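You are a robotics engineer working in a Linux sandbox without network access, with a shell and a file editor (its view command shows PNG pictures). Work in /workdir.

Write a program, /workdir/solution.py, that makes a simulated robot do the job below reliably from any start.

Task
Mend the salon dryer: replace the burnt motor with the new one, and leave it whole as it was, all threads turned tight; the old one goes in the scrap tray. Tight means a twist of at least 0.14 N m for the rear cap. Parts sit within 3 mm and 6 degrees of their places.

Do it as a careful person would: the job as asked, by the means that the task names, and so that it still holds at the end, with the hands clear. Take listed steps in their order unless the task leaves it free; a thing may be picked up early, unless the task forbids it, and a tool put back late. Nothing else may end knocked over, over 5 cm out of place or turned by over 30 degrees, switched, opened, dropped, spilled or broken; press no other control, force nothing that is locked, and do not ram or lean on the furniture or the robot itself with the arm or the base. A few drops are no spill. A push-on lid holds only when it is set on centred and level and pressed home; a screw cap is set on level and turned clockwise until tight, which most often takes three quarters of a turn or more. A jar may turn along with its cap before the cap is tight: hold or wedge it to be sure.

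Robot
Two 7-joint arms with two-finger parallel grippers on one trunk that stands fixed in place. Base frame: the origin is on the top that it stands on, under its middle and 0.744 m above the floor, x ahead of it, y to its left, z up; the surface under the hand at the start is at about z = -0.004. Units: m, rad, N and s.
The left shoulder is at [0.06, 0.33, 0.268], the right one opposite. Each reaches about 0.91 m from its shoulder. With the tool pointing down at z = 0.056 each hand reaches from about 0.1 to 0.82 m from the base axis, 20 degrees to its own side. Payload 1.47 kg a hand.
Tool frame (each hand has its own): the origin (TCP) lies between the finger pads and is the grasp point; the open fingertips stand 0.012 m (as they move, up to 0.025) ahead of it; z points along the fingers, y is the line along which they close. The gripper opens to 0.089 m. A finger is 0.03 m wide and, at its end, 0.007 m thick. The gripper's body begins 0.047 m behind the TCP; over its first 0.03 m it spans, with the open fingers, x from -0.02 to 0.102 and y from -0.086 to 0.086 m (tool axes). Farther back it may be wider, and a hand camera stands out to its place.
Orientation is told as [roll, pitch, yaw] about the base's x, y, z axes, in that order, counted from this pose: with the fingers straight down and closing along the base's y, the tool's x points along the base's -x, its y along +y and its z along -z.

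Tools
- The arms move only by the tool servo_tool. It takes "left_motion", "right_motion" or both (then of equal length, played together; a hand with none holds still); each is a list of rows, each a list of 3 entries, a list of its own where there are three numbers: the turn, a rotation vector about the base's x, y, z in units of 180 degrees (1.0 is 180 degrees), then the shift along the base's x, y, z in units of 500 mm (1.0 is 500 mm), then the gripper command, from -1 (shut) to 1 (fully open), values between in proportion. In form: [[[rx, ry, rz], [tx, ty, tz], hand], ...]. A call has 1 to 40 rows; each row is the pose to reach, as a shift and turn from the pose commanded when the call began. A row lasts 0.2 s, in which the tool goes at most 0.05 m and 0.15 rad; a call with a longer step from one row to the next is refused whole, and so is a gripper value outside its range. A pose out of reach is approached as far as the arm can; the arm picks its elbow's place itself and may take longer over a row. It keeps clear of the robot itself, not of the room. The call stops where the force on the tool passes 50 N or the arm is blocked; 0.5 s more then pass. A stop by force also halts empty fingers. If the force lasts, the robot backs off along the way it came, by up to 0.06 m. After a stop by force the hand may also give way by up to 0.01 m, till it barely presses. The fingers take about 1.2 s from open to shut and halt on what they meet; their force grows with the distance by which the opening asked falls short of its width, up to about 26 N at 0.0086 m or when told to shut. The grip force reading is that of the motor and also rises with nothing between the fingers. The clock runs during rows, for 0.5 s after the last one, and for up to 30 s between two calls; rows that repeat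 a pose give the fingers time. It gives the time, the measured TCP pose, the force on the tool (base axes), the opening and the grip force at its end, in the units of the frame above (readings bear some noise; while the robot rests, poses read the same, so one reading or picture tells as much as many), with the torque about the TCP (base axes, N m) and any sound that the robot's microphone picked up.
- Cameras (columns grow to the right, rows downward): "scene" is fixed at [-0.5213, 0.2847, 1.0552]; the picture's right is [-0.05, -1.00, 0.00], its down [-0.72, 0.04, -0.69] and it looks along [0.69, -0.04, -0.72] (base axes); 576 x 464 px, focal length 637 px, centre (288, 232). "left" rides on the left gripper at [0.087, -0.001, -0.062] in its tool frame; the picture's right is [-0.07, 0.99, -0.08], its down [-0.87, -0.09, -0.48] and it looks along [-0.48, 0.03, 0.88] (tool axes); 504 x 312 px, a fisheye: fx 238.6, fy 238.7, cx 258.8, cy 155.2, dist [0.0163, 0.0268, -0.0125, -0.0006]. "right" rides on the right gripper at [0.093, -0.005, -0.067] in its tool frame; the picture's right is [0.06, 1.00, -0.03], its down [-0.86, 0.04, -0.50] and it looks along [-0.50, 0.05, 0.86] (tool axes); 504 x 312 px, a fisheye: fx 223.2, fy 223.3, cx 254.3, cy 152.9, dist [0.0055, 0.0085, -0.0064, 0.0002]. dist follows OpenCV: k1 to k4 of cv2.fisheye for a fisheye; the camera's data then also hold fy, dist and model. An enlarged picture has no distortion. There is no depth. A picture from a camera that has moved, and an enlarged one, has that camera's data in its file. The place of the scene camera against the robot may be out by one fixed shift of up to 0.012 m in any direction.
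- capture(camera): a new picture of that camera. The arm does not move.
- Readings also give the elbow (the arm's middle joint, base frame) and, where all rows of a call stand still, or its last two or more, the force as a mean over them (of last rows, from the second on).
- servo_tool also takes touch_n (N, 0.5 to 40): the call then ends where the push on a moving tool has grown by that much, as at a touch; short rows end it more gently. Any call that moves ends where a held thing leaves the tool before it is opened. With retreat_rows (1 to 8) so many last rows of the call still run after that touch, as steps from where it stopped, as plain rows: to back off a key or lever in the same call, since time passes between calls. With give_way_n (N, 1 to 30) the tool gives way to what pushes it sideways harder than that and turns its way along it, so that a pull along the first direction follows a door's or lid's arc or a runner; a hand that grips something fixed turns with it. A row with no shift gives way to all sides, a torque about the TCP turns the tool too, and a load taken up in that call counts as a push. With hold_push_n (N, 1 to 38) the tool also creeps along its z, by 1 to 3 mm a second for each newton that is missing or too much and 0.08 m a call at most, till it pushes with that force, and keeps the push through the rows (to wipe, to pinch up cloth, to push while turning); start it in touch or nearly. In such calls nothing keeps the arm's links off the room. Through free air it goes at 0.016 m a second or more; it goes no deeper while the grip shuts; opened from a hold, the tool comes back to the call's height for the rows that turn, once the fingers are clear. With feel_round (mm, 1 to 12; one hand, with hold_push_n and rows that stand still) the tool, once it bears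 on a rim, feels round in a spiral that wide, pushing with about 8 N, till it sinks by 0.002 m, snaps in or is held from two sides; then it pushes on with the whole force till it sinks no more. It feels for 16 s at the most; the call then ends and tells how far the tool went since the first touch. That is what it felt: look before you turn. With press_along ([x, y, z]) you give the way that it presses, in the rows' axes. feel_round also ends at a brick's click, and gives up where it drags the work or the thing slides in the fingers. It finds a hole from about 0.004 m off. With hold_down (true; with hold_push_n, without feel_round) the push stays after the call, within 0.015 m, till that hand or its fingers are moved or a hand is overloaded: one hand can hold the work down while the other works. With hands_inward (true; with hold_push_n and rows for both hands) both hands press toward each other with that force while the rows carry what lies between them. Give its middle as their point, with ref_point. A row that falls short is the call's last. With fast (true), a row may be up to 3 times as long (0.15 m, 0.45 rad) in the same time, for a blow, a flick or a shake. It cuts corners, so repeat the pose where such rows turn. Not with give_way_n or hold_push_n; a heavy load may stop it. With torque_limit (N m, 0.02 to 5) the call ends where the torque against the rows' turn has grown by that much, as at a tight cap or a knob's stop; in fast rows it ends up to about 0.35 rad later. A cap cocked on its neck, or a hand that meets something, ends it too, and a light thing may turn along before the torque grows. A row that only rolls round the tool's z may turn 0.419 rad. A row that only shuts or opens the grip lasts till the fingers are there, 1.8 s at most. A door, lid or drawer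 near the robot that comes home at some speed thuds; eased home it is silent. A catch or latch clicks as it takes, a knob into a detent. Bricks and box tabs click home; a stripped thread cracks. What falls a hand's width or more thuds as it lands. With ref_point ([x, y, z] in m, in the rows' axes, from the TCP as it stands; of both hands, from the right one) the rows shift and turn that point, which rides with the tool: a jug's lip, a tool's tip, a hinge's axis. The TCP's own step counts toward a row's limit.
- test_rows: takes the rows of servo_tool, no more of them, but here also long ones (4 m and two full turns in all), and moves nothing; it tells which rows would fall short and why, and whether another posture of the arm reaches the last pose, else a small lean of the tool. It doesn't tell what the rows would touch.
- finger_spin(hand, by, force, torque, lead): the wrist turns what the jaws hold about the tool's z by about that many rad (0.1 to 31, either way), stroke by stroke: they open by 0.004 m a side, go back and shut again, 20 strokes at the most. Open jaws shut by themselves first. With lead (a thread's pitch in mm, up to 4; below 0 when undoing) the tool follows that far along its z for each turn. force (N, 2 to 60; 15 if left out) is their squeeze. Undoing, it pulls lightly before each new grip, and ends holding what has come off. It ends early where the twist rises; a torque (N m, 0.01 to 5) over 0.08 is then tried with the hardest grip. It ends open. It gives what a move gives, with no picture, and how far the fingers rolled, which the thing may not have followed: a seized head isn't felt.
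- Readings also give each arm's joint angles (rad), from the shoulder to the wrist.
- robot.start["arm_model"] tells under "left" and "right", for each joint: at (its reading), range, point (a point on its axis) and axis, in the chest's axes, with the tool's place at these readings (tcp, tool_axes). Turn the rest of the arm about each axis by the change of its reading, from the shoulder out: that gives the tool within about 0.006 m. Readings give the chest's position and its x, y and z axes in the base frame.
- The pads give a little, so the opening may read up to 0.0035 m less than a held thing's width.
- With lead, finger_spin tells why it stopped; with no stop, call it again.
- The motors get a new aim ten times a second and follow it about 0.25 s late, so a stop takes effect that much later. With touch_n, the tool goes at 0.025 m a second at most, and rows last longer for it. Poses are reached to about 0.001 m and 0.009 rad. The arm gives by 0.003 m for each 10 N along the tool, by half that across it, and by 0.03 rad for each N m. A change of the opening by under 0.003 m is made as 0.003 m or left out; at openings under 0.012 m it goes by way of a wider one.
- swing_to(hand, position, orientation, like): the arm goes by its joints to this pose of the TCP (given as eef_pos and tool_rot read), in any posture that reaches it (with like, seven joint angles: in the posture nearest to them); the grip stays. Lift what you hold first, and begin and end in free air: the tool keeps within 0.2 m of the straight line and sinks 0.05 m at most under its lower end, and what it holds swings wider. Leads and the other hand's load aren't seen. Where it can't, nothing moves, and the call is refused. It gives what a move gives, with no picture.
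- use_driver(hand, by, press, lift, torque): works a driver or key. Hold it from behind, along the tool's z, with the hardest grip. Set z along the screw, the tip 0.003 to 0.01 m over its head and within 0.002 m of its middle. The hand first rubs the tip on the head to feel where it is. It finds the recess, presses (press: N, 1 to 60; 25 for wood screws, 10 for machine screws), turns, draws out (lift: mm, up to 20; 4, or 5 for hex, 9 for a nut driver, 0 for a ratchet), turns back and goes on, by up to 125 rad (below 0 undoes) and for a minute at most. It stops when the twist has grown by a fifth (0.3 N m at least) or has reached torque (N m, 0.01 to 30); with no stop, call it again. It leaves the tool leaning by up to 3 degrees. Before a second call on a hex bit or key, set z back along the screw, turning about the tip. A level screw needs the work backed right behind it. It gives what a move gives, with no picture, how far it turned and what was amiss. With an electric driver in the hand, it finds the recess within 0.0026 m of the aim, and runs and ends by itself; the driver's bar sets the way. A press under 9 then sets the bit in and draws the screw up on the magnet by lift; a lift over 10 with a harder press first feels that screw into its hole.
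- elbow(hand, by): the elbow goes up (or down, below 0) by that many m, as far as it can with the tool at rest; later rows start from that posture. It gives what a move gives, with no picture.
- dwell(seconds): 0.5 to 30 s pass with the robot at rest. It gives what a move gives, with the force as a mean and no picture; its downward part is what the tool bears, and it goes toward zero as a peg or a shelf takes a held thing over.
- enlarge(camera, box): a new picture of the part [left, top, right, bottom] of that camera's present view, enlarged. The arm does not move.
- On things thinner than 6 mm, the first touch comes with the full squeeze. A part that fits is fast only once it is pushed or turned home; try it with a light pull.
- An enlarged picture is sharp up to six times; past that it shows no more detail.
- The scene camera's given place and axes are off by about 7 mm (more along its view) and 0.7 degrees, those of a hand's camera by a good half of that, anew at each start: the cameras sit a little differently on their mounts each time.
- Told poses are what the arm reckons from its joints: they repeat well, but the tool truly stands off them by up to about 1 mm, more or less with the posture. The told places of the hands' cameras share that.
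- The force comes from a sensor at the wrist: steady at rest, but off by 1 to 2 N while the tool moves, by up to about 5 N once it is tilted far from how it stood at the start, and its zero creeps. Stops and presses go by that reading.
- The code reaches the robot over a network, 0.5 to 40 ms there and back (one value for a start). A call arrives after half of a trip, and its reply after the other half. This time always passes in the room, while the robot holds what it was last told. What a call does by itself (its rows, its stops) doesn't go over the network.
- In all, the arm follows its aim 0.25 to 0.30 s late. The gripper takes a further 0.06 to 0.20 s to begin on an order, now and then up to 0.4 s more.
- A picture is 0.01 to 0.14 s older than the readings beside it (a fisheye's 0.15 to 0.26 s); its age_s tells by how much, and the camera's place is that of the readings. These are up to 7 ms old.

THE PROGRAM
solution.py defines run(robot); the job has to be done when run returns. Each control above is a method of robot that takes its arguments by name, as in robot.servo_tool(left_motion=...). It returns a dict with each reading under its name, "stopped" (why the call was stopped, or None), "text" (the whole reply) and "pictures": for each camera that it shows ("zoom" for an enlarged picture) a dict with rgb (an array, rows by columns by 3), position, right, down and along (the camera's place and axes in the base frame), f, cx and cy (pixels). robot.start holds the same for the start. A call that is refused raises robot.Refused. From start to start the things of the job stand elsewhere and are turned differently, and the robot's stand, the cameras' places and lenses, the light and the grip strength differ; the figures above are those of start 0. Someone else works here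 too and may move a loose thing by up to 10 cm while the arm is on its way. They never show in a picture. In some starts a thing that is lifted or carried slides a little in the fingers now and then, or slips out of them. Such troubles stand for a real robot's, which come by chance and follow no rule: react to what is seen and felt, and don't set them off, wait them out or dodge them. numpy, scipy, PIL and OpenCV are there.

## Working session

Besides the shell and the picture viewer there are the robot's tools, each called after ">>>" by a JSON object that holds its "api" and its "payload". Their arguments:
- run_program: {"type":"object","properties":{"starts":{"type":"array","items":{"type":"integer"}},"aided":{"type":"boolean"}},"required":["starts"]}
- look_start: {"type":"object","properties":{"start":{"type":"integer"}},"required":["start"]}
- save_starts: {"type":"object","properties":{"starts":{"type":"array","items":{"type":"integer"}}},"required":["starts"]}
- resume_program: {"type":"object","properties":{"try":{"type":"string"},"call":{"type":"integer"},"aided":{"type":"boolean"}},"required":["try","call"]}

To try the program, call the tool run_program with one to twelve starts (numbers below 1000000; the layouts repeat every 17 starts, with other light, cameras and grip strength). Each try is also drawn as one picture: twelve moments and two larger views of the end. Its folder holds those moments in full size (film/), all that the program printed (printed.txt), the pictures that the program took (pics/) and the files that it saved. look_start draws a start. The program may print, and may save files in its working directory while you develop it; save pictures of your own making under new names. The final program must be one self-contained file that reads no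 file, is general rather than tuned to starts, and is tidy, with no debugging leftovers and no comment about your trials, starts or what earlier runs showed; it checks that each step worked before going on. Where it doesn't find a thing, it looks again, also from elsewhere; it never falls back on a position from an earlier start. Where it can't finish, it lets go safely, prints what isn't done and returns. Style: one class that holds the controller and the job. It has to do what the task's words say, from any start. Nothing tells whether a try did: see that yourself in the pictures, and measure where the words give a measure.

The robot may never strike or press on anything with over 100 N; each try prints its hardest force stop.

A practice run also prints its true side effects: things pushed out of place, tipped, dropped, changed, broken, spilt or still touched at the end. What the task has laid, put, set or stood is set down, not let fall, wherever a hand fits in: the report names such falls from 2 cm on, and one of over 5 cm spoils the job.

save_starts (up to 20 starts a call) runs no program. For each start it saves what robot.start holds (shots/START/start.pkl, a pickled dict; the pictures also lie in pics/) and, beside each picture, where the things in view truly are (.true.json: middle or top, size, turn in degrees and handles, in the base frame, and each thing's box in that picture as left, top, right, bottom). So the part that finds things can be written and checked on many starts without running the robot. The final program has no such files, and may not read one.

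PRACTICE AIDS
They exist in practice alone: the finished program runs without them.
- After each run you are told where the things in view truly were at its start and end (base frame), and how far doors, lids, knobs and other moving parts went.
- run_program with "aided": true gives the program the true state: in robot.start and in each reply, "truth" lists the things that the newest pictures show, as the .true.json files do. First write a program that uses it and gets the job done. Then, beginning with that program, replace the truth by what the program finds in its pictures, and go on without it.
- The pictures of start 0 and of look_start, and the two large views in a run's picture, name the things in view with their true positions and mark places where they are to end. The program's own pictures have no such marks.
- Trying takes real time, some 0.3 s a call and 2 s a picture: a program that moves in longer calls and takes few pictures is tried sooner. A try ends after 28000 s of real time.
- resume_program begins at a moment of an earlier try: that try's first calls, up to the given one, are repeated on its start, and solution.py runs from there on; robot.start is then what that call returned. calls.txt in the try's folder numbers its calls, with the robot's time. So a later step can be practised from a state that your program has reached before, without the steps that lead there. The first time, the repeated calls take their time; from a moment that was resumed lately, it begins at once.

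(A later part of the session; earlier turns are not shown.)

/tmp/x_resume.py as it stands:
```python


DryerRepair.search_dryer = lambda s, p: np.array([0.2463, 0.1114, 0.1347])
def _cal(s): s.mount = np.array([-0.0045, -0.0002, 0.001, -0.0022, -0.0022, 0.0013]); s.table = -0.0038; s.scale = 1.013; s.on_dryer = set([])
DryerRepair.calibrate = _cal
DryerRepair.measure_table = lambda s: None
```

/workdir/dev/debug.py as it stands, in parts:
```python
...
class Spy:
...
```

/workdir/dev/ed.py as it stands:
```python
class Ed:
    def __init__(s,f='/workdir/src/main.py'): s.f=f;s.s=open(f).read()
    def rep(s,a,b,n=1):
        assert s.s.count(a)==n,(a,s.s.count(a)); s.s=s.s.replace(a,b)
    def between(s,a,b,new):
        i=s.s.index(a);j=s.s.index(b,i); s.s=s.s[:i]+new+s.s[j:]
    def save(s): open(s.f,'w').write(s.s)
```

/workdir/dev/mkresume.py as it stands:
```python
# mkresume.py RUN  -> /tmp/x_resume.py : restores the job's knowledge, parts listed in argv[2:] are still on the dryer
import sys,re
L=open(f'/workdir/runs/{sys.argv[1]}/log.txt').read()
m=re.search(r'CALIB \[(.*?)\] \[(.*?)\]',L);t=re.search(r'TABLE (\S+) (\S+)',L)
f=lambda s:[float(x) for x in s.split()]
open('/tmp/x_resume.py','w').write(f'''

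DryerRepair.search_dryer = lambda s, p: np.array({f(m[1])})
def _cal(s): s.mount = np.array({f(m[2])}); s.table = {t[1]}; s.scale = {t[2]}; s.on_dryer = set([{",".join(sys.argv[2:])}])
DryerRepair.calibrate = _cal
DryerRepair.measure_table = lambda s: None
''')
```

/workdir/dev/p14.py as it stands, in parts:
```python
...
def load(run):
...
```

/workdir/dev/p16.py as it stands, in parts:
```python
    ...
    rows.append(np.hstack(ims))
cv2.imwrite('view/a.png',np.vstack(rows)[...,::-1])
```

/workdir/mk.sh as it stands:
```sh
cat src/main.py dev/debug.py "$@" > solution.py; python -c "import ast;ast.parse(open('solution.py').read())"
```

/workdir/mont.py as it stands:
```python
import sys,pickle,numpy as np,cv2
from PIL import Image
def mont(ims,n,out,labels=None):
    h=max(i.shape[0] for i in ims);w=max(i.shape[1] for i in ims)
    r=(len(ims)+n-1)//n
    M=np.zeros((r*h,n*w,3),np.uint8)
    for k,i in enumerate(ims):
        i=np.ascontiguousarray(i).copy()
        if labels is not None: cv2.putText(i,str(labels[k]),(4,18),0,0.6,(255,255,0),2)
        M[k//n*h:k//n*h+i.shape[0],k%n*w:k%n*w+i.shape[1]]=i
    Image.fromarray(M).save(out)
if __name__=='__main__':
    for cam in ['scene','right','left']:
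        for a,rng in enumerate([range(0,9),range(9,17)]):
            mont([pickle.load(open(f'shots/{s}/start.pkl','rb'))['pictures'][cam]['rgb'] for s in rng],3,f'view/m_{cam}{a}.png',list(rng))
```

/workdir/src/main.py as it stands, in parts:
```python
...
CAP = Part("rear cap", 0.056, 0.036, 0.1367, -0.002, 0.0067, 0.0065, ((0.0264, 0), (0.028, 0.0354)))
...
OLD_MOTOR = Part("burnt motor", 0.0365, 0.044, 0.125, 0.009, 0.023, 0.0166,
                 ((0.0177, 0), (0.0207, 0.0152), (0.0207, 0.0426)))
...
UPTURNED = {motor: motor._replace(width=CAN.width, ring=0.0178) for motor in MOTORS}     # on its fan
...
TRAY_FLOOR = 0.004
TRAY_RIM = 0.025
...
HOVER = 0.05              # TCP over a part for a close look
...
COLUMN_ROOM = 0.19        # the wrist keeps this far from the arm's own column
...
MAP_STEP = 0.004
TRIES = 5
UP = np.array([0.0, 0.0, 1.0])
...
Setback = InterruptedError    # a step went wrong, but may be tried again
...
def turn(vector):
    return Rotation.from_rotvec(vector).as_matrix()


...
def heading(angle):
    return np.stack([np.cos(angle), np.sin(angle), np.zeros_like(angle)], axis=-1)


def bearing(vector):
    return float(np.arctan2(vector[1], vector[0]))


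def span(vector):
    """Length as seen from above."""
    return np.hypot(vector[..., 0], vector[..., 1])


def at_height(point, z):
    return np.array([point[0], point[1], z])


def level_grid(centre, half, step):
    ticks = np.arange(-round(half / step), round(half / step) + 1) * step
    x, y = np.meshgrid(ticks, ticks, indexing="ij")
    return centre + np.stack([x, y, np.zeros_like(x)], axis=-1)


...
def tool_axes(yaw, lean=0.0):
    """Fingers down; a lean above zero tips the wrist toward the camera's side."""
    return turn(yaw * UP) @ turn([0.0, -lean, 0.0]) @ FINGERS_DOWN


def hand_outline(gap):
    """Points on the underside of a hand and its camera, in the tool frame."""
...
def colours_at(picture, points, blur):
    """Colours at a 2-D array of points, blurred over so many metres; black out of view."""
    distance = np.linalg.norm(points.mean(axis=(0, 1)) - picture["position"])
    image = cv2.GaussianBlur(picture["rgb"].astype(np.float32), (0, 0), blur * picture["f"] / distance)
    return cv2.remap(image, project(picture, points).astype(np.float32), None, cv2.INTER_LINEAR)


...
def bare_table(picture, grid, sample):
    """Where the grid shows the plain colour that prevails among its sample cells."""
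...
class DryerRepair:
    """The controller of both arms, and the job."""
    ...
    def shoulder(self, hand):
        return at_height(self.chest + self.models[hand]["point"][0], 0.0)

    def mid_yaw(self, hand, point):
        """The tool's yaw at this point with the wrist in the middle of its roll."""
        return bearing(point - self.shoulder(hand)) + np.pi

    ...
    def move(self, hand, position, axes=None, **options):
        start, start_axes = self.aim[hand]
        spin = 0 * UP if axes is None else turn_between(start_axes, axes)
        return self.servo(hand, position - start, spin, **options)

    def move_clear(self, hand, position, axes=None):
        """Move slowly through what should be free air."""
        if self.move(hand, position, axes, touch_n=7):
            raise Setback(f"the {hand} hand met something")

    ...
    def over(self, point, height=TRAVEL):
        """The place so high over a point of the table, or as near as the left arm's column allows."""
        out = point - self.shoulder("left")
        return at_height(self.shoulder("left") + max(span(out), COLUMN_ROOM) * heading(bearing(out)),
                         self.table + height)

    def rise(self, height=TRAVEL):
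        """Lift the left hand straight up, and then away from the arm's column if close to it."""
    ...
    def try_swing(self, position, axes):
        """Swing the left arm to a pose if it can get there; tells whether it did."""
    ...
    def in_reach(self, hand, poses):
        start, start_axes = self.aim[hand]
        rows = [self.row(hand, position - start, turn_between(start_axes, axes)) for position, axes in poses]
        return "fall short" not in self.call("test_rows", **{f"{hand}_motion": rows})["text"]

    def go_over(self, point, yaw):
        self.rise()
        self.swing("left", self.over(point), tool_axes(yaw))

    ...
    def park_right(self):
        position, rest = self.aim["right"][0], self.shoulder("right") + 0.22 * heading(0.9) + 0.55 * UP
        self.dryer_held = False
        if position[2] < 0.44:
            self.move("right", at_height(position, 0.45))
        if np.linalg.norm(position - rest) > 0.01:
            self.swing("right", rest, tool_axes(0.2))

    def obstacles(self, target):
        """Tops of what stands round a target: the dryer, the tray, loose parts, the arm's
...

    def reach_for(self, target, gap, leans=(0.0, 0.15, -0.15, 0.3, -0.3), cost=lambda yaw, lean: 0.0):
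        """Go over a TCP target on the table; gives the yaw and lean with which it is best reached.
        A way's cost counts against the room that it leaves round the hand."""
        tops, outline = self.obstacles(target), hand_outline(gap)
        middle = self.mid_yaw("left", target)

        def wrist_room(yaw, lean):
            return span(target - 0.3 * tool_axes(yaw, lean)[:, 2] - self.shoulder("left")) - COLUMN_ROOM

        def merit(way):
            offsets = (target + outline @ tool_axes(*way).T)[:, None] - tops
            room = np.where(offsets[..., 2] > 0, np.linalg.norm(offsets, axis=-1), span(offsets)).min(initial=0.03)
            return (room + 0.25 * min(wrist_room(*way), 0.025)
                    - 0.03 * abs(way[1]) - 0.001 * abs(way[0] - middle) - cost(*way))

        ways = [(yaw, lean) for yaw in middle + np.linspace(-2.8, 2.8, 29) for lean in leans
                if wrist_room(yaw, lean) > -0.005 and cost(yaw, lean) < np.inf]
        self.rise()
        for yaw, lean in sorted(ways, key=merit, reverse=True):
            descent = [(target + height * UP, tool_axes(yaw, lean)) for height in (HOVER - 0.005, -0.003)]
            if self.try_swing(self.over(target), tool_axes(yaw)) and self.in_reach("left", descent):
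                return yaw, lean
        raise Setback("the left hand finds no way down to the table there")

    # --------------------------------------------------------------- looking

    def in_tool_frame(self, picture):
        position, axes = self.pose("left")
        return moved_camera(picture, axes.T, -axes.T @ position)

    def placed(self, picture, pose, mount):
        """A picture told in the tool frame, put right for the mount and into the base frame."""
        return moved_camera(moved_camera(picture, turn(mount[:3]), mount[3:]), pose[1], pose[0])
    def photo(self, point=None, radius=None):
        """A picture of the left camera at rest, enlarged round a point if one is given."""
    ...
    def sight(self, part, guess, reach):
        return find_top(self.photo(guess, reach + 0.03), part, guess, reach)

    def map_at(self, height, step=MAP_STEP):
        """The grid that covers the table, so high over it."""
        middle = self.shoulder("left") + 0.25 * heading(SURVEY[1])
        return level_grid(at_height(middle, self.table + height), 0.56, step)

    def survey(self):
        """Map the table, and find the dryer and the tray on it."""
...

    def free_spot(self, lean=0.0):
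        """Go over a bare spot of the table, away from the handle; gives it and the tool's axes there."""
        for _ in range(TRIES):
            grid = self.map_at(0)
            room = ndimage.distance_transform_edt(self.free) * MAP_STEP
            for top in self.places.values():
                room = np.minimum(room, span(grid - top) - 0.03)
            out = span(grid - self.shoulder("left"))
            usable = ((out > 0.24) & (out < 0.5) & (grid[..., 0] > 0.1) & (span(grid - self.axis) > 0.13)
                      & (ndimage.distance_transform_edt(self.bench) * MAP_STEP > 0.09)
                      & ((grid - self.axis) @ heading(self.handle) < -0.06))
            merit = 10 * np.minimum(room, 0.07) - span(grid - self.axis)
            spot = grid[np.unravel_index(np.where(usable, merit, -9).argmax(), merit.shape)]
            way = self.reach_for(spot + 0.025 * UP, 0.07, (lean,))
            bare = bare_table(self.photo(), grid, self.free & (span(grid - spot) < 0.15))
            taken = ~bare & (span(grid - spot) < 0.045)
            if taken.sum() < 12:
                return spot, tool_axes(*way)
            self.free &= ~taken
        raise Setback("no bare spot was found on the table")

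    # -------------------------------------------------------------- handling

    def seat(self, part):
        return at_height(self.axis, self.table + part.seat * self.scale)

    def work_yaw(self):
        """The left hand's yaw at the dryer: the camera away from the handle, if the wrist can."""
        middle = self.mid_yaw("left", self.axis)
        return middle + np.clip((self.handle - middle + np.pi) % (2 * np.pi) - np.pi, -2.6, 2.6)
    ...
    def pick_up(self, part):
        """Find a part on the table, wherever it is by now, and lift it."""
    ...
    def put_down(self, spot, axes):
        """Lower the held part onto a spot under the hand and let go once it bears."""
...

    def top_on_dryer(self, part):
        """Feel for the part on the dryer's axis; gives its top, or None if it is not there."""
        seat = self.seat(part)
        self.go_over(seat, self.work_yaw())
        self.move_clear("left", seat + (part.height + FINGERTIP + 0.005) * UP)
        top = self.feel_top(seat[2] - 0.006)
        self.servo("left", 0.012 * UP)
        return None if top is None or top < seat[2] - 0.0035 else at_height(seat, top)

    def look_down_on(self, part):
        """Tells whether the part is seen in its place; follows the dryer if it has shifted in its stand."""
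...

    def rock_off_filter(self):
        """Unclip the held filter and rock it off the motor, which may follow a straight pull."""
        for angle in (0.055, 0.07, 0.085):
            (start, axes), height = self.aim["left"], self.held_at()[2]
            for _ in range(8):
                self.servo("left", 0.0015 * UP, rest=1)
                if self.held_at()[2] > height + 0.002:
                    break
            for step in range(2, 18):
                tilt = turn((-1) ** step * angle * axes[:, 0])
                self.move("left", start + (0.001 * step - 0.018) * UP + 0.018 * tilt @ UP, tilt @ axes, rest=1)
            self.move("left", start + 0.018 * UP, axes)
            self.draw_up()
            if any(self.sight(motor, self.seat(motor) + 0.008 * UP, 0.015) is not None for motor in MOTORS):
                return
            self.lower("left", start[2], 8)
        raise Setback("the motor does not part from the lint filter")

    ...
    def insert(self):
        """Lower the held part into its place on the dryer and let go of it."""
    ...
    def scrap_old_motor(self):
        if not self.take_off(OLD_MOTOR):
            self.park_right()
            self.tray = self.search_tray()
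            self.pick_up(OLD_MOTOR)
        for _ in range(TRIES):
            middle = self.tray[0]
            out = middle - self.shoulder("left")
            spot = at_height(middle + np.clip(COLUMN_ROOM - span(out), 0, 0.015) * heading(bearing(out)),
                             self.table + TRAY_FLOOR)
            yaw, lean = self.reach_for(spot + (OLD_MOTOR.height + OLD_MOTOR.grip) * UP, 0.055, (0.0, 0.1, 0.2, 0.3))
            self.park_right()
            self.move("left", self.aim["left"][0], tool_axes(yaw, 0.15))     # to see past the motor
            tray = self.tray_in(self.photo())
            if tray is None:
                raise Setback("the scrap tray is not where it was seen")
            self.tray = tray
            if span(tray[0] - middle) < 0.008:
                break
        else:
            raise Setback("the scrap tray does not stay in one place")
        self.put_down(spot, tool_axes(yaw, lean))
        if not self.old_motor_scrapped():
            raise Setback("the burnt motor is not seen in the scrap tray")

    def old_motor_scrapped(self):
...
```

```bash
cd /workdir && cat > /tmp/e.py <<'E'
import sys;sys.path.insert(0,'dev')
from ed import Ed
e=Ed()
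e.rep('''        if not self.look_down_on(CAP):
            raise Setback("the rear cap is not seen on the dryer")''','''        self.go_over(self.axis, self.mid_yaw("left", self.axis) + 0.9)
        if self.sight(CAP, self.seat(CAP), 0.008) is None:
            raise Setback("the rear cap is not seen on the dryer")''')
e.save()
E
python /tmp/e.py; grep -A6 "^Setback" runs/039_start134/log.txt | cut -c1-120; python dev/mkresume.py 039_start134 && sh mk.sh /tmp/x_resume.py
```

```text
Setback: stopped (left hand): the held thing left the tool; the commanded pose is now the measured one
  135 254.5 l grip<recover<<module> p[349.1 260.9 216.6] r[0.0, 0.002, -3.14] F[0.0, 0.7, 0.0] Tz0.0 g0.0159
  136 257.0 r park_right<recover<<module> p[262.6  55.2 445.7] r[0.447, 0.002, -0.602] F[0.1, 0.0, 0.2] Tz0.0 g0.0
  137 258.9 r swing<park_right<recover p[ 196.8 -157.3  549.8] r[-0.002, -0.005, 0.201] F[-0.1, 0.5, 0.6] Tz0.0 g0.0
  138 260.9 r swing<hold_dryer<take_off p[263.1  56.3 388.9] r[0.447, 0.0, -0.599] F[-0.4, -0.2, 0.2] Tz-0.01 g0.0
  139 272.6 r move_clear<hold_dryer<take_off p[262.9  55.7 108.8] r[0.448, 0.0, -0.608] F[-0.6, 0.2, 0.4] Tz-0.02 g0.0
  140 275.5 r lower<hold_dryer<take_off p[262.7  55.6  92. ] r[0.447, 0.0, -0.608] F[-0.4, 0.1, 0.3] Tz-0.02 g0.0 TOUCH
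```

>>> {"api": "resume_program", "payload": {"try": "039_start134", "call": 137, "aided": true}}

```text
start 134: the program ran to its end; ended at 1082 s after 817 calls; force stops 0; side effects: hd burnt was dropped, not set down; picture: runs/043_start134/film.png
truly, at the start (base frame, m): new motor middle [0.104, 0.1, 0.016], turned 33.0 degrees; lint filter middle [0.325, 0.114, 0.11], turned -139.0 degrees; rear cap middle [0.325, 0.114, 0.109], turned -11.0 degrees; scrap top [0.345, 0.294, -0.001], turned -83.0 degrees; leaflet middle [0.471, -0.109, 0.123], turned -145.0 degrees; salon dryer middle [0.268, 0.065, 0.05], turned -139.0 degrees; scrap tray middle [0.345, 0.294, 0.008], turned -83.0 degrees
truly, at the end (base frame, m): lint filter middle [0.325, 0.114, 0.11], turned -116.0 degrees; rear cap middle [0.325, 0.114, 0.108], turned 106.0 degrees; burnt motor middle [0.346, 0.298, 0.02], turned -77.0 degrees; scrap top [0.345, 0.296, -0.001], turned -83.0 degrees; salon dryer middle [0.268, 0.065, 0.05], turned -139.0 degrees; leaflet middle [0.471, -0.109, 0.123], turned -145.0 degrees; scrap tray middle [0.345, 0.296, 0.008], turned -83.0 degrees
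Setback: stopped in row 6 (left hand): the held thing left the tool; the commanded pose is now the measured one
Setback: stopped in row 5 (left hand): the held thing left the tool; the commanded pose is now the measured one
The dryer is mended.
```

```bash
cd /workdir && grep -v "^SIGHT.*None" runs/043_start134/log.txt | grep -v "go_to_lookout\|lookouts" | sed -n 4,110p | cut -c1-250
```

```text
  197 398.7 l grip<open_round<pick_up p[232.8  60.7 420.4] r[-0.002, 0.3, 2.14] F[-0.3, 0.8, 0.2] Tz-0.01 g0.0561
   open burnt motor TRUE [0.355, 0.33, 0.02] top 0.041 tilt 180 yaw -177.0
  198 400.7 l swing<try_swing<reach_for p[355.4 334.3 215.3] r[0.002, 0.0, -2.73] F[-0.4, 1.0, -0.2] Tz-0.01 g0.0561
REACH [0.3549 0.3339 0.0467] [0.4 0. ]
SIGHT burnt motor [0.3549 0.3339 0.0377] -> [0.3537 0.3297 0.0377] TRUE [0.355, 0.33, 0.02] top 0.041 tilt 180 yaw -177.0
  202 407.5 l move_clear<pick_up<retrieve p[352.7 329.7  87.6] r[0.0, 0.0, -2.731] F[-0.3, 0.5, 0.0] Tz-0.01 g0.0555
SIGHT burnt motor [0.3537 0.3297 0.0377] -> [0.3525 0.3292 0.0377] TRUE [0.355, 0.33, 0.02] top 0.041 tilt 180 yaw -177.0
   open burnt motor TRUE [0.355, 0.33, 0.02] top 0.041 tilt 180 yaw -177.0
  205 410.8 l move_clear<grasp<pick_up p[352.5 329.6  47. ] r[0.0, 0.002, -2.731] F[-0.2, 0.4, -0.2] Tz-0.01 g0.0555
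  206 412.6 l grip<squeeze<grasp p[352.5 329.6  47.1] r[0.0, 0.002, -2.731] F[-0.3, 0.5, 0.1] Tz0.0 g0.0393
  207 414.2 l rise<pick_up<retrieve p[352.1 329.3 215.5] r[0.0, 0.002, -2.731] F[0.0, 0.7, -0.9] Tz-0.01 g0.0393
PICKED burnt motor [-0.0002  0.      0.0094] 0.0 [0.3519 0.3292 0.2061] TRUE [0.355, 0.33, 0.189] top 0.21 tilt 180 yaw -177.0
  208 417.0 l swing<try_swing<reach_for p[483.  348.2 215.5] r[0.0, 0.0, 1.784] F[-0.5, 0.6, -0.7] Tz-0.01 g0.0393
REACH [0.4827 0.3483 0.0205] [-1.4 -0.9]
  212 424.5 l move_clear<put_down<put_aside p[482.1 355.7  69. ] r[0.0, 0.899, 1.784] F[-0.4, 0.9, 1.0] Tz0.02 g0.0393
  213 428.9 l lower<put_down<put_aside p[482.  355.8  36.1] r[0.0, 0.899, 1.784] F[0.0, 1.1, 1.9] Tz-0.01 g0.0393 TOUCH
  214 430.0 l grip<open_round<put_down p[481.9 355.8  36. ] r[0.0, 0.899, 1.784] F[-0.4, 0.8, 1.6] Tz0.02 g0.0552
   open burnt motor TRUE [0.482, 0.361, 0.015] top 0.04 tilt 90 yaw 12.0
  215 431.6 l rise<put_down<put_aside p[481.1 355.7 215.8] r[0.0, 0.897, 1.785] F[-0.2, 0.8, 1.2] Tz0.0 g0.0552
  390 564.3 l swing<try_swing<search_lying p[543.  356.2 355.5] r[-0.004, -0.002, -0.236] F[0.0, 0.7, -0.2] Tz0.0 g0.0
LYING (array([0.4807, 0.3693, 0.0154]), np.float64(4.9218284906240095)) TRUE [0.482, 0.361, 0.015] top 0.04 tilt 90 yaw 12.0
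  393 567.6 l grip<open_round<stand_up p[542.9 355.8 355.5] r[-0.002, -0.002, -0.237] F[0.1, 0.5, -0.2] Tz0.01 g0.0555
   open motor's can 
  394 573.1 l swing<try_swing<reach_for p[481.1 369.8 215.9] r[0.002, 0.002, 1.832] F[-0.1, 0.4, 0.0] Tz0.0 g0.0555
REACH [0.4807 0.3693 0.0274] [-1.4  0. ]
  396 579.2 l move_clear<stand_up<retrieve p[480.7 369.5  77.4] r[0.002, 0.002, 1.832] F[0.1, 0.5, -0.2] Tz0.0 g0.0555
  397 584.7 l lower<stand_up<retrieve p[481.2 369.3  27.6] r[0.002, 0.002, 1.832] F[0.2, 0.6, 0.1] Tz-0.01 g0.0555
  398 586.6 l grip<squeeze<stand_up p[481.2 369.3  27.8] r[0.002, 0.002, 1.832] F[0.2, 0.6, 0.2] Tz-0.01 g0.0399
  399 588.2 l rise<reach_for<free_spot p[480.2 369.2 215.3] r[0.003, 0.002, 1.834] F[-0.1, 0.6, -1.4] Tz-0.01 g0.0399
  400 589.4 l swing<try_swing<reach_for p[482.5 347.6 215.2] r[0.002, -0.002, 2.182] F[-0.1, 0.6, -0.9] Tz0.0 g0.0399
REACH [0.4827 0.3483 0.0205] [-1.  -0.9]
  404 596.2 l move_clear<put_down<put_aside p[478.5 354.9  80.8] r[-0.002, 0.693, 2.184] F[-0.5, 0.9, 0.6] Tz0.0 g0.0165 stopped in row 6 (left hand): the held thing left the tool; the commanded pose is now the measured one
Setback: stopped in row 6 (left hand): the held thing left the tool; the commanded pose is now the measured one
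  405 597.5 l grip<recover<<module> p[478.5 355.   80.8] r[-0.002, 0.693, 2.185] F[-0.5, 0.8, 0.8] Tz0.0 g0.0321
  406 598.9 l rise<recover<<module> p[478.1 354.7 215.7] r[-0.004, 0.69, 2.185] F[-0.3, 0.8, 0.5] Tz-0.02 g0.0321
  412 606.5 l grip<open_round<pick_up p[366.1 424.2 419.7] r[-0.004, 0.302, -2.847] F[-0.2, 0.4, -0.7] Tz-0.03 g0.0507
   open burnt motor TRUE [0.493, 0.338, 0.015] top 0.035 tilt 90 yaw 37.0
  413 608.0 l swing<try_swing<reach_for p[486.8 343.1 215.1] r[0.004, 0.0, -3.112] F[0.2, 0.4, -0.1] Tz-0.02 g0.0507
REACH [0.486  0.3434 0.0467] [0. 0.]
  591 743.8 l swing<try_swing<search_lying p[556.8 318.1 355.1] r[-0.005, 0.002, -0.319] F[-0.3, 0.2, -0.5] Tz-0.01 g0.0
LYING (array([0.4887, 0.3453, 0.0154]), np.float64(5.340707511102648)) TRUE [0.493, 0.338, 0.015] top 0.035 tilt 90 yaw 37.0
  594 746.9 l grip<open_round<stand_up p[556.9 318.2 355.2] r[-0.005, 0.002, -0.319] F[-0.2, 0.1, -0.2] Tz-0.02 g0.0552
   open motor's can 
  595 751.9 l swing<try_swing<reach_for p[488.3 345.2 215.1] r[0.002, 0.0, 2.182] F[-0.4, 0.3, -0.4] Tz-0.01 g0.0552
REACH [0.4887 0.3453 0.0274] [-1.  0.]
  597 758.0 l move_clear<stand_up<retrieve p[488.2 345.2  77.2] r[0.003, -0.002, 2.182] F[-0.2, 0.4, -0.2] Tz0.0 g0.0552
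  598 763.5 l lower<stand_up<retrieve p[488.5 345.1  27.9] r[0.002, 0.0, 2.182] F[-0.4, 0.3, -0.3] Tz0.0 g0.0552
  599 765.4 l grip<squeeze<stand_up p[488.6 345.2  27.9] r[0.002, -0.001, 2.173] F[-0.5, 0.3, -0.1] Tz0.0 g0.0393
  600 766.8 l rise<reach_for<free_spot p[487.6 345.2 196.7] r[0.0, -0.002, 2.173] F[-0.5, 0.3, -0.3] Tz0.0 g0.0123 stopped in row 5 (left hand): the held thing left the tool; the commanded pose is now the measured one
Setback: stopped in row 5 (left hand): the held thing left the tool; the commanded pose is now the measured one
  601 768.1 l grip<recover<<module> p[487.6 345.2 196.2] r[0.002, -0.002, 2.173] F[-0.3, 0.1, -0.6] Tz-0.01 g0.0285
  602 768.8 l rise<recover<<module> p[487.5 345.2 215.5] r[0.0, -0.002, 2.173] F[-0.2, 0.0, -0.4] Tz-0.01 g0.0285
  608 776.0 l grip<open_round<pick_up p[365.4 424.1 420.1] r[0.003, 0.3, -2.84] F[-0.9, 0.3, -0.7] Tz-0.04 g0.0507
   open burnt motor TRUE [0.459, 0.387, 0.016] top 0.037 tilt 0 yaw -28.0
  609 777.8 l swing<try_swing<reach_for p[500.3 325.8 214.9] r[-0.003, -0.003, 2.335] F[-0.5, 0.3, -0.5] Tz0.01 g0.0507
REACH [0.5005 0.3267 0.0467] [-0.8  0. ]
SIGHT burnt motor [0.5005 0.3267 0.0377] -> [0.4589 0.387  0.0377] TRUE [0.459, 0.387, 0.016] top 0.037 tilt 0 yaw -28.0
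   open burnt motor TRUE [0.459, 0.387, 0.016] top 0.037 tilt 0 yaw -28.0
  613 781.4 l swing<try_swing<reach_for p[458.5 386.9 216. ] r[0.002, 0.002, -2.392] F[-0.6, 0.5, -0.3] Tz-0.02 g0.0507
REACH [0.4589 0.387  0.0467] [0.6 0. ]
SIGHT burnt motor [0.4589 0.387  0.0377] -> [0.4591 0.3873 0.0377] TRUE [0.459, 0.387, 0.016] top 0.037 tilt 0 yaw -28.0
  617 788.2 l move_clear<pick_up<scrap_old_motor p[458.8 387.1  88.2] r[0.002, 0.0, -2.397] F[-0.4, 0.3, 0.0] Tz-0.01 g0.0507
SIGHT burnt motor [0.4591 0.3873 0.0377] -> [0.4591 0.3872 0.0377] TRUE [0.459, 0.387, 0.016] top 0.037 tilt 0 yaw -28.0
   open burnt motor TRUE [0.459, 0.387, 0.016] top 0.037 tilt 0 yaw -28.0
  620 791.5 l move_clear<grasp<pick_up p[458.6 386.6  47.3] r[0.002, 0.0, -2.397] F[-0.1, 0.4, -0.2] Tz-0.01 g0.0507
  621 792.8 l grip<squeeze<grasp p[459.  386.6  46.9] r[0.002, 0.0, -2.397] F[-0.7, 0.2, -0.1] Tz0.0 g0.0351
  622 795.1 l rise<pick_up<scrap_old_motor p[459.  387.5 214.4] r[0.002, 0.0, -2.397] F[-0.1, 0.4, -1.3] Tz0.0 g0.0351
PICKED burnt motor [ 0.0005 -0.      0.0092] 0.0 [0.4593 0.3878 0.2052] TRUE [0.459, 0.387, 0.184] top 0.205 tilt 0 yaw -28.0
  623 796.6 l swing<try_swing<reach_for p[345.6 298.3 215.1] r[0.002, -0.003, 3.03] F[-0.2, 0.3, -1.2] Tz0.0 g0.0351
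REACH [0.3457 0.2983 0.0525] [0. 0.]
  625 797.6 l scrap_old_motor<<module><_run_code p[346.7 297.9 214.6] r[0.002, -0.154, 3.032] F[-0.5, 0.2, -0.9] Tz-0.01 g0.0351
  628 804.8 l move_clear<put_down<scrap_old_motor p[345.2 298.   75.1] r[-0.002, -0.002, 3.032] F[-0.2, 0.3, -0.9] Tz0.0 g0.0351
  629 808.3 l lower<put_down<scrap_old_motor p[345.8 297.9  50.6] r[0.0, -0.002, 3.032] F[-0.4, 0.2, 0.1] Tz0.0 g0.0351 TOUCH
  630 809.5 l grip<open_round<put_down p[345.8 297.9  50.5] r[0.0, -0.002, 3.032] F[-0.2, 0.2, -0.3] Tz0.0 g0.0507
   open burnt motor TRUE [0.346, 0.298, 0.02] top 0.041 tilt 0 yaw -77.0
  631 811.0 l rise<put_down<scrap_old_motor p[345.2 298.  215.5] r[0.0, 0.0, 3.032] F[-0.4, 0.2, -0.5] Tz-0.01 g0.0507
  632 811.8 l swing<go_over<old_motor_scrapped p[345.5 298.  215.5] r[0.0, -0.002, 3.032] F[-0.3, 0.3, -0.4] Tz-0.01 g0.0507
SIGHT burnt motor [0.3457 0.2983 0.0417] -> [0.3461 0.2977 0.0417] TRUE [0.346, 0.298, 0.02] top 0.041 tilt 0 yaw -77.0
SIGHT new motor [0.1027 0.1003 0.0377] -> [0.1019 0.0992 0.0377] TRUE [0.104, 0.1, 0.016] top 0.037 tilt 0 yaw 33.0
  646 822.2 l grip<open_round<pick_up p[360.4 220.  419.5] r[-0.004, 0.3, 2.789] F[-0.5, 0.3, -0.6] Tz-0.02 g0.0507
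   open new motor TRUE [0.104, 0.1, 0.016] top 0.037 tilt 0 yaw 33.0
  647 824.2 l swing<try_swing<reach_for p[101.4  99.1 214.7] r[-0.002, 0.0, 1.548] F[-0.2, 0.5, -0.5] Tz-0.01 g0.0507
REACH [0.1019 0.0992 0.0467] [-0.2  0. ]
SIGHT new motor [0.1019 0.0992 0.0377] -> [0.1037 0.1004 0.0377] TRUE [0.104, 0.1, 0.016] top 0.037 tilt 0 yaw 33.0
  651 831.8 l move_clear<pick_up<set_in p[103.4 100.4  87.4] r[0.0, 0.0, 1.551] F[-0.2, 0.3, -0.5] Tz0.0 g0.0507
SIGHT new motor [0.1037 0.1004 0.0377] -> [0.1041 0.0994 0.0377] TRUE [0.104, 0.1, 0.016] top 0.037 tilt 0 yaw 33.0
   open new motor TRUE [0.104, 0.1, 0.016] top 0.037 tilt 0 yaw 33.0
  654 835.1 l move_clear<grasp<pick_up p[103.6  99.7  46.8] r[0.0, 0.0, 1.551] F[-0.2, 0.4, -0.5] Tz0.0 g0.0507
  655 836.4 l grip<squeeze<grasp p[104.6  98.9  46.8] r[0.0, 0.0, 1.551] F[-0.3, 0.1, -0.4] Tz-0.01 g0.0345
  656 838.0 l rise<pick_up<set_in p[103.9  99.7 215.3] r[0.002, -0.002, 1.551] F[-0.4, 0.3, -1.2] Tz-0.02 g0.0345
PICKED new motor [-0.0005  0.      0.0091] 0.0 [0.1039 0.1002 0.2062] TRUE [0.104, 0.1, 0.185] top 0.206 tilt 0 yaw 33.0
  657 840.7 l swing<go_over<look_down_on p[273.4  66.9 216.1] r[0.002, -0.002, -2.41] F[-0.3, 0.4, -0.8] Tz-0.01 g0.0345
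SIGHT dryer's neck [0.3247 0.1145 0.1004] -> [0.3253 0.1154 0.1004] 
  660 842.8 l swing<go_over<insert p[325.1 114.6 215.6] r[0.002, -0.002, -2.412] F[-0.4, 0.4, -1.3] Tz0.0 g0.0345
INHAND new motor [-0.0005  0.      0.0091] 0.0 [0.3242 0.1138 0.2064] TRUE [0.324, 0.113, 0.185] top 0.206 tilt 0 yaw 166.0
  663 846.4 l move_clear<insert<set_in p[324.6 114.1 172.4] r[0.002, -0.002, -2.412] F[-0.2, 0.3, -1.0] Tz0.01 g0.0345
  664 847.2 l move_clear<insert<set_in p[325.3 115.2 168.7] r[0.002, -0.002, -2.412] F[-0.3, 0.4, -1.2] Tz-0.01 g0.0345
  665 852.7 l lower<insert<set_in p[326.2 115.2 124.6] r[0.0, 0.002, -2.412] F[-1.2, 3.1, 8.2] Tz0.0 g0.0345
  666 854.3 l grip<open_round<insert p[325.8 115.5 124.5] r[0.0, -0.002, -2.412] F[-0.1, 0.3, -0.6] Tz0.0 g0.0507
   open new motor TRUE [0.326, 0.115, 0.094] top 0.115 tilt 0 yaw 166.0
  667 855.2 l insert<set_in<push_in p[325.5 115.4 175.3] r[0.002, 0.0, -2.412] F[-0.2, 0.5, -0.3] Tz-0.01 g0.0507
  668 856.0 l swing<press_home<push_in p[324.4 114.1 175.4] r[0.0, 0.0, -2.414] F[-0.3, 0.4, -0.5] Tz-0.01 g0.0507
  669 857.4 l grip<press_home<push_in p[324.4 114.2 175.3] r[0.0, -0.002, -2.409] F[-0.3, 0.5, -0.4] Tz-0.01 g0.0195
  670 862.6 l lower<press_home<push_in p[325.6 113.3 139.4] r[-0.002, 0.0, -2.407] F[0.1, 0.8, 0.5] Tz-0.01 g0.0195 TOUCH
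PRESSED new motor 0.0002
  671 863.6 l rise<go_over<look_down_on p[324.3 114.4 214.7] r[0.002, 0.0, -2.409] F[-0.4, 0.2, -1.0] Tz0.01 g0.0195
  672 865.3 l swing<go_over<look_down_on p[273.2  67.8 216.1] r[0.0, 0.0, -2.407] F[-0.4, 0.6, -0.5] Tz0.0 g0.0195
```

```bash
cd /workdir && ls runs/043_start134 runs/037_start102; grep -rl "dropped" runs --include=*.txt --include=*.json | head; tail -5 runs/043_start134/printed.txt; head -5 runs/043_start134/calls.txt | cut -c1-200; grep -n "heard" runs/043_start134/log.txt runs/039_start134/log.txt runs/042_*/log.txt | cut -c1-260
```

```text
runs/037_start102:
calls.txt
film
film.png
log.txt
pics
pics.pkl
printed.txt
solution.py

runs/043_start134:
calls.txt
film
film.png
log.txt
pics
pics.pkl
printed.txt
solution.py
Setback: stopped in row 6 (left hand): the held thing left the tool; the commanded pose is now the measured one
Setback: stopped in row 5 (left hand): the held thing left the tool; the commanded pose is now the measured one
The dryer is mended.
1 1.6 s servo_tool
2 3.3 s swing_to
3 4.1 s servo_tool
4 5.0 s servo_tool
5 8.7 s swing_to
runs/039_start134/log.txt:117:  134 253.3 l swing<try_swing<reach_for p[349.1 261.2 216.6] r[0.0, 0.002, -3.14] F[0.0, 0.5, 0.1] Tz-0.01 g0.0 heard: thud stopped (left hand): the held thing left the tool; the commanded pose is now the measured one
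runs/042_start146/log.txt:377:  608 702.0 l swing<try_swing<reach_for p[439.  589.6 209.7] r[-0.003, 0.028, -2.585] F[0.8, -1.1, -0.1] Tz0.0 g0.0 heard: thud stopped (left hand): the held thing left the tool; the commanded pose is now the measured one
runs/042_start146/log.txt:567:  916 1023.0 l swing<try_swing<reach_for p[405.  588.2 216.1] r[0.003, 0.0, 2.045] F[1.5, -2.8, -1.1] Tz0.0 g0.0 heard: thud stopped (left hand): the held thing left the tool; the commanded pose is now the measured one
```

View /workdir/runs/043_start134/film.png

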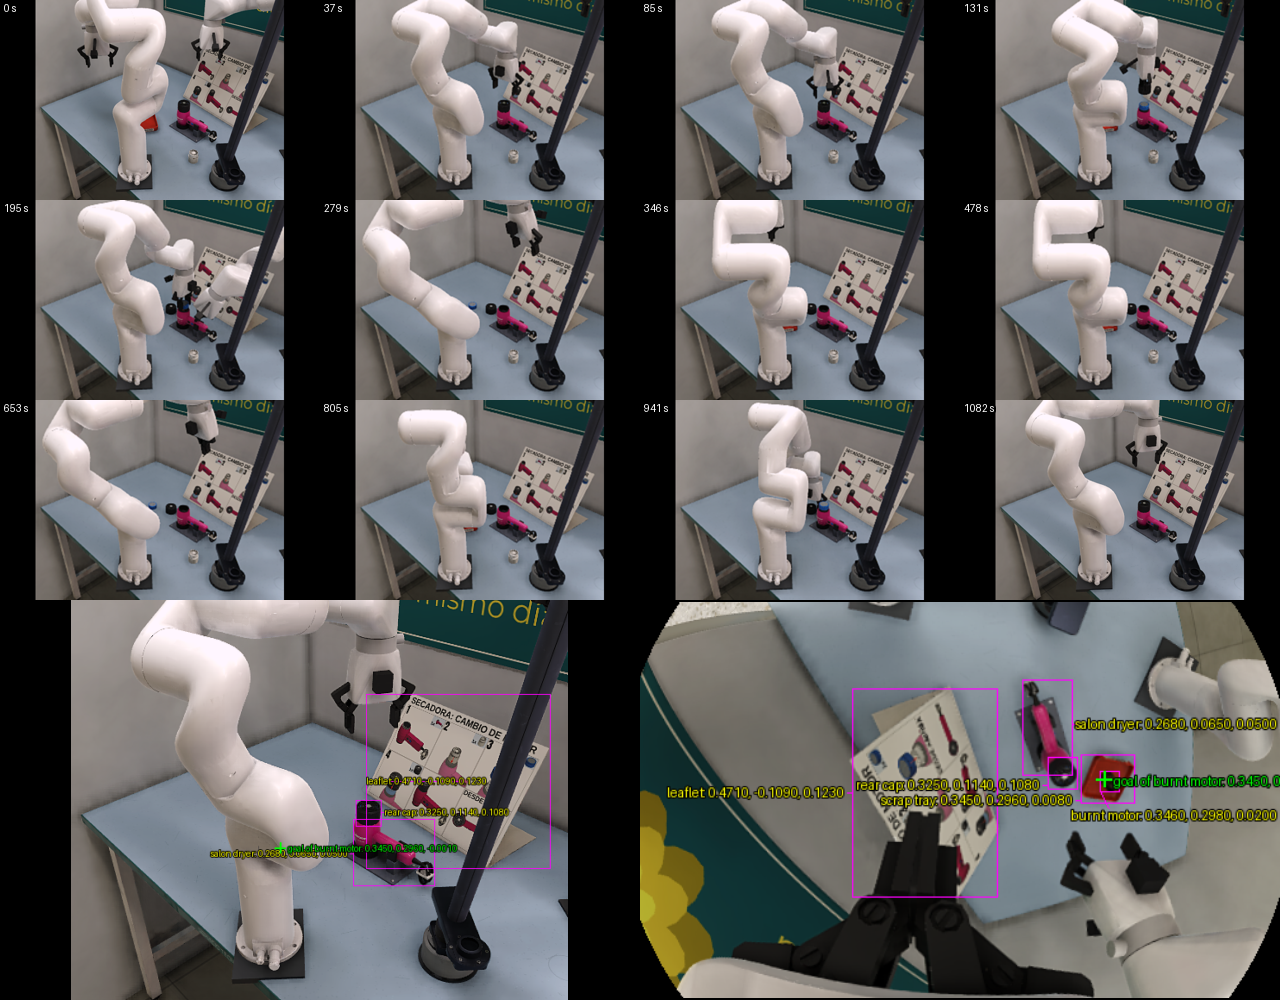

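```bash
cd /workdir && printf 'def run(robot):\n    robot.dwell(seconds=1)\n' > solution.py && sed -n '350,354p;541,545p' runs/043_start134/calls.txt
```

```text
350 424.5 s servo_tool
351 428.9 s servo_tool
352 430.0 s servo_tool
353 431.6 s servo_tool
354 432.9 s servo_tool
541 590.4 s capture
542 596.2 s servo_tool
543 597.5 s servo_tool
544 598.9 s servo_tool
545 600.4 s servo_tool
```

>>> {"api": "resume_program", "payload": {"try": "043_start134", "call": 352, "aided": true}}

```text
start 134: the program ran to its end; ended at 432 s after 1 calls; force stops 0; side effects: none; picture: runs/044_start134/film.png
truly, at the start (base frame, m): new motor middle [0.104, 0.1, 0.016], turned 33.0 degrees; lint filter middle [0.325, 0.114, 0.11], turned -139.0 degrees; rear cap middle [0.325, 0.114, 0.109], turned -11.0 degrees; scrap top [0.345, 0.294, -0.001], turned -83.0 degrees; leaflet middle [0.471, -0.109, 0.123], turned -145.0 degrees; salon dryer middle [0.268, 0.065, 0.05], turned -139.0 degrees; scrap tray middle [0.345, 0.294, 0.008], turned -83.0 degrees
truly, at the end (base frame, m): new motor middle [0.104, 0.1, 0.016], turned 33.0 degrees; lint filter middle [0.492, 0.252, 0.005], turned -168.0 degrees; rear cap middle [0.447, 0.16, 0.012], turned -28.0 degrees; burnt motor middle [0.478, 0.363, 0.015], turned 13.0 degrees; scrap top [0.345, 0.296, -0.001], turned -83.0 degrees; scrap tray middle [0.345, 0.296, 0.008], turned -83.0 degrees; salon dryer middle [0.268, 0.065, 0.05], turned -139.0 degrees
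```

>>> {"api": "resume_program", "payload": {"try": "043_start134", "call": 137, "aided": true}}

```text
start 134: the program ran to its end; ended at 260 s after 1 calls; force stops 0; side effects: hd burnt was dropped, not set down; picture: runs/045_start134/film.png
truly, at the start (base frame, m): new motor middle [0.104, 0.1, 0.016], turned 33.0 degrees; lint filter middle [0.325, 0.114, 0.11], turned -139.0 degrees; rear cap middle [0.325, 0.114, 0.109], turned -11.0 degrees; scrap top [0.345, 0.294, -0.001], turned -83.0 degrees; leaflet middle [0.471, -0.109, 0.123], turned -145.0 degrees; salon dryer middle [0.268, 0.065, 0.05], turned -139.0 degrees; scrap tray middle [0.345, 0.294, 0.008], turned -83.0 degrees
truly, at the end (base frame, m): new motor middle [0.104, 0.1, 0.016], turned 33.0 degrees; lint filter middle [0.492, 0.252, 0.005], turned -168.0 degrees; rear cap middle [0.447, 0.16, 0.012], turned -28.0 degrees; burnt motor middle [0.355, 0.33, 0.02], turned -177.0 degrees; scrap top [0.345, 0.296, -0.001], turned -83.0 degrees; scrap tray middle [0.345, 0.296, 0.008], turned -83.0 degrees; salon dryer middle [0.268, 0.065, 0.05], turned -139.0 degrees; leaflet middle [0.471, -0.109, 0.123], turned -145.0 degrees
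```

```bash
cd /workdir && cat > /tmp/x_t.py <<'E'

def run(robot):
    if 'left' not in robot.start['pictures']: robot.start['pictures'].update(robot.capture(camera='left')['pictures'])
    s = DryerRepair(Spy(robot)); s.survey()
    f = UPTURNED[OLD_MOTOR]
    s.pick_up(f)
    spot = at_height(s.tray[0], s.table + TRAY_FLOOR)
    way = s.reach_for(spot + 0.053 * UP, 0.06)
    s.put_down(spot, tool_axes(*way))
    s.rise(0.33)
E
sh mk.sh /tmp/x_resume.py /tmp/x_t.py
```

```text
(no output)
```

>>> {"api": "resume_program", "payload": {"try": "043_start134", "call": 137, "aided": true}}

```text
start 134: the program ran to its end; ended at 308 s after 39 calls; force stops 0; side effects: hd burnt was dropped, not set down; picture: runs/046_start134/film.png
truly, at the start (base frame, m): new motor middle [0.104, 0.1, 0.016], turned 33.0 degrees; lint filter middle [0.325, 0.114, 0.11], turned -139.0 degrees; rear cap middle [0.325, 0.114, 0.109], turned -11.0 degrees; scrap top [0.345, 0.294, -0.001], turned -83.0 degrees; leaflet middle [0.471, -0.109, 0.123], turned -145.0 degrees; salon dryer middle [0.268, 0.065, 0.05], turned -139.0 degrees; scrap tray middle [0.345, 0.294, 0.008], turned -83.0 degrees
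truly, at the end (base frame, m): new motor middle [0.104, 0.1, 0.016], turned 33.0 degrees; lint filter middle [0.492, 0.252, 0.005], turned -168.0 degrees; rear cap middle [0.447, 0.16, 0.012], turned -28.0 degrees; burnt motor middle [0.345, 0.288, 0.02], turned 88.0 degrees; scrap top [0.345, 0.296, -0.001], turned -83.0 degrees; scrap tray middle [0.345, 0.296, 0.008], turned -83.0 degrees; salon dryer middle [0.268, 0.065, 0.05], turned -139.0 degrees
```

```bash
cd /workdir && cp src/main.py src/v5.py && cat > /tmp/e.py <<'E'
import sys;sys.path.insert(0,'dev')
from ed import Ed
e=Ed()
e.rep('''    def go_over(self, point, yaw):
        self.rise()
''','''    def carry(self, point):
        """Rise, and bring a held part over a point: slowly, so that it isn't flung if it slips."""
        self.rise()
        start, axes = self.aim["left"]
        goal = self.over(point), turn((self.mid_yaw("left", point) - self.mid_yaw("left", start)) * UP) @ axes
        if self.held and self.in_reach("left", [goal]):
            self.move("left", *goal, pace=max(0.01, span(goal[0] - start) / 38))

    def go_over(self, point, yaw):
        self.carry(point)
''')
e.between('    def reach_for(self','    # --------------------------------------------------------------- looking','''    def reach_for(self, target, gap, leans=(0.0, 0.15, -0.15, 0.3, -0.3), cost=lambda yaw, lean: 0.0, entry=None):
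        """Go over a TCP target on the table, or over the entry of a level way in to it; gives the yaw and
        lean with which it is best reached. A way's cost counts against the room left round the hand."""
        entry = target + (HOVER - 0.005) * UP if entry is None else entry
        tops, outline = self.obstacles(target), hand_outline(gap)
        middle = self.mid_yaw("left", target)

        def wrist_room(yaw, lean):
            return span(target - 0.3 * tool_axes(yaw, lean)[:, 2] - self.shoulder("left")) - COLUMN_ROOM

        def merit(way):
            hand = outline @ tool_axes(*way).T
            offsets = np.vstack([entry + hand, target + hand])[:, None] - tops
            room = np.where(offsets[..., 2] > 0, np.linalg.norm(offsets, axis=-1), span(offsets)).min(initial=0.03)
            return (room + 0.25 * min(wrist_room(*way), 0.025)
                    - 0.03 * abs(way[1]) - 0.001 * abs(way[0] - middle) - cost(*way))

        ways = [(yaw, lean) for yaw in middle + np.linspace(-2.8, 2.8, 29) for lean in leans
                if wrist_room(yaw, lean) > -0.005 and cost(yaw, lean) < np.inf]
        self.carry(entry)
        for yaw, lean in sorted(ways, key=merit, reverse=True):
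            path = [(point, tool_axes(yaw, lean)) for point in (entry, at_height(target, entry[2]), target - 0.003 * UP)]
            if self.try_swing(self.over(entry), tool_axes(yaw)) and self.in_reach("left", path):
                return yaw, lean
        raise Setback("the left hand finds no way down to the table there")

''')
e.between('    def free_spot(self','    # -------------------------------------------------------------- handling','''    def roomy_spot(self, usable, wanted, near):
        """Of the map's usable cells with the wanted room round them, the nearest to a point."""
        room = ndimage.distance_transform_edt(self.free) * MAP_STEP
        for top in self.places.values():
            room = np.minimum(room, span(self.map - top) - 0.03)
        merit = np.where(usable, 10 * np.minimum(room, wanted) - span(self.map - near), -np.inf)
        return self.map_at(0)[np.unravel_index(merit.argmax(), merit.shape)]

    def bare_round(self, spot):
        """The cells of the map that show the table now, from over a spot."""
        return bare_table(self.photo(), self.map_at(0), self.free & (span(self.map - spot) < 0.15))

    def vacant(self, spot, radius, bare):
        """Tells whether a spot lies among the bare cells, and notes what stands there if not."""
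        taken = ~bare & (span(self.map - spot) < radius)
        if taken.sum() >= 12:
            self.free &= ~taken
        return taken.sum() < 12

    def free_spot(self, lean=0.0):
        """Go over a bare spot of the table, away from the handle; gives it and the tool's axes there."""
        out = span(self.map - self.shoulder("left"))
        usable = ((out > 0.24) & (out < 0.5) & (self.map[..., 0] > 0.1) & (span(self.map - self.axis) > 0.13)
                  & (ndimage.distance_transform_edt(self.bench) * MAP_STEP > 0.09)
                  & ((self.map - self.axis) @ heading(self.handle) < -0.06))
        for _ in range(TRIES):
            spot = self.roomy_spot(usable, 0.07, self.axis)
            way = self.reach_for(spot + 0.025 * UP, 0.07, (lean,))
            if self.vacant(spot, 0.045, self.bare_round(spot)):
                return spot, tool_axes(*way)
        raise Setback("no bare spot was found on the table")

''')
e.rep('''    def top_on_dryer(self, part):
''','''    def put_in_tray(self):
        """Go down beside the tray and in over its rim, so that the held part cannot fall far into it."""
        (middle, half_width), shoulder = self.tray, self.shoulder("left")
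        out = middle - shoulder
        spot = at_height(middle + np.clip(COLUMN_ROOM - span(out), 0, 0.015) * heading(bearing(out)),
                         self.table + TRAY_FLOOR)
        length = self.held.height * self.scale + self.held.grip
        usable = ((span(self.map - middle) < half_width + 0.07) & (span(self.map - self.axis) > 0.085)
                  & (span(self.map - shoulder) > COLUMN_ROOM))
        for _ in range(TRIES):
            entry = self.roomy_spot(usable, 0.035, self.aim["left"][0]) + (TRAY_RIM + 0.013 + length) * UP
            way = self.reach_for(spot + length * UP, 0.055, (0.0, 0.1, 0.2, 0.3), entry=entry)
            bare = self.bare_round(entry)
            if np.sum(bare & (span(self.map - middle) < half_width - 0.015)) >= 12:
                raise Setback("the scrap tray is not where it was seen")
            if self.vacant(entry, 0.025, bare):
                self.move_clear("left", entry, tool_axes(*way))
                self.move_clear("left", at_height(spot, entry[2]))
                return self.put_down(spot, tool_axes(*way))
        raise Setback("no bare spot was found beside the scrap tray")

    def top_on_dryer(self, part):
''')
e.between('''        for _ in range(TRIES):
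            middle = self.tray[0]
''','''        if not self.old_motor_scrapped():
            raise''','''        self.put_in_tray()
        self.park_right()
''')
e.save()
E
python /tmp/e.py
cat > dev/p23.py <<'E'
# draws the tray entry for earlier runs
import sys,re;sys.path.insert(0,'dev');sys.path.insert(0,'.')
from p14 import *
from mont import mont
ims=[];L=[];seen=set()
for run in sorted(sum([glob.glob(g) for g in sys.argv[1:]],[])):
    lay=int(run.split('start')[1])%17
    if lay in seen: continue
    try: s,P=load(run)
    except Exception: continue
    q=[p for p in P if 'rock_off_filter' in p['who']]
    q=[p for p in P if p['n']>q[-1]['n'] and 'scrap_old_motor' in p['who']]
    if not q: continue
    seen.add(lay);T=q[0]['T'];log=open(run+'/log.txt').read()
    s.axis=np.array([float(x) for x in re.search(r'CALIB \[(.*?)\]',log)[1].split()])
    middle=np.array(T['scrap tray']['centre']);s.places={k:np.array(T[k]['centre']) for k in('rear cap','lint filter')}
    sh=s.shoulder(0)
    usable=(span(s.map-middle)<0.13)&(span(s.map-s.axis)>0.085)&(span(s.map-sh)>COLUMN_ROOM)
    g=s.roomy_spot(usable,0.035,s.axis)
    grid=level_grid(at_height((middle+s.axis)/2,0),0.22,0.0012)[::-1,::-1]
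    im=colours_at(P[1]['pic'],grid,0.0005).astype(np.uint8).copy()
    idx=np.round((grid[...,:2]-s.map[0,0,:2])/0.004).astype(int);fr=s.free[idx[...,0],idx[...,1]]
    im[ndimage.morphological_gradient(fr.astype(np.uint8),2)>0]=(0,255,0)
    px=lambda p:(int((grid[0,0,1]-p[1])/0.0012),int((grid[0,0,0]-p[0])/0.0012))
    for p in s.places.values(): cv2.circle(im,px(p),22,(0,0,0),2)
    cv2.circle(im,px(g),17,(255,255,0),2);cv2.line(im,px(s.axis),px(g),(255,255,0),1);cv2.line(im,px(middle),px(g),(255,255,255),1)
    ims.append(im);L.append(f'lay {lay}')
mont(ims,5,'view/a.png',L)
E
python dev/p23.py 'runs/039*' 'runs/031*' 'runs/030*'
```

```text
(no output)
```

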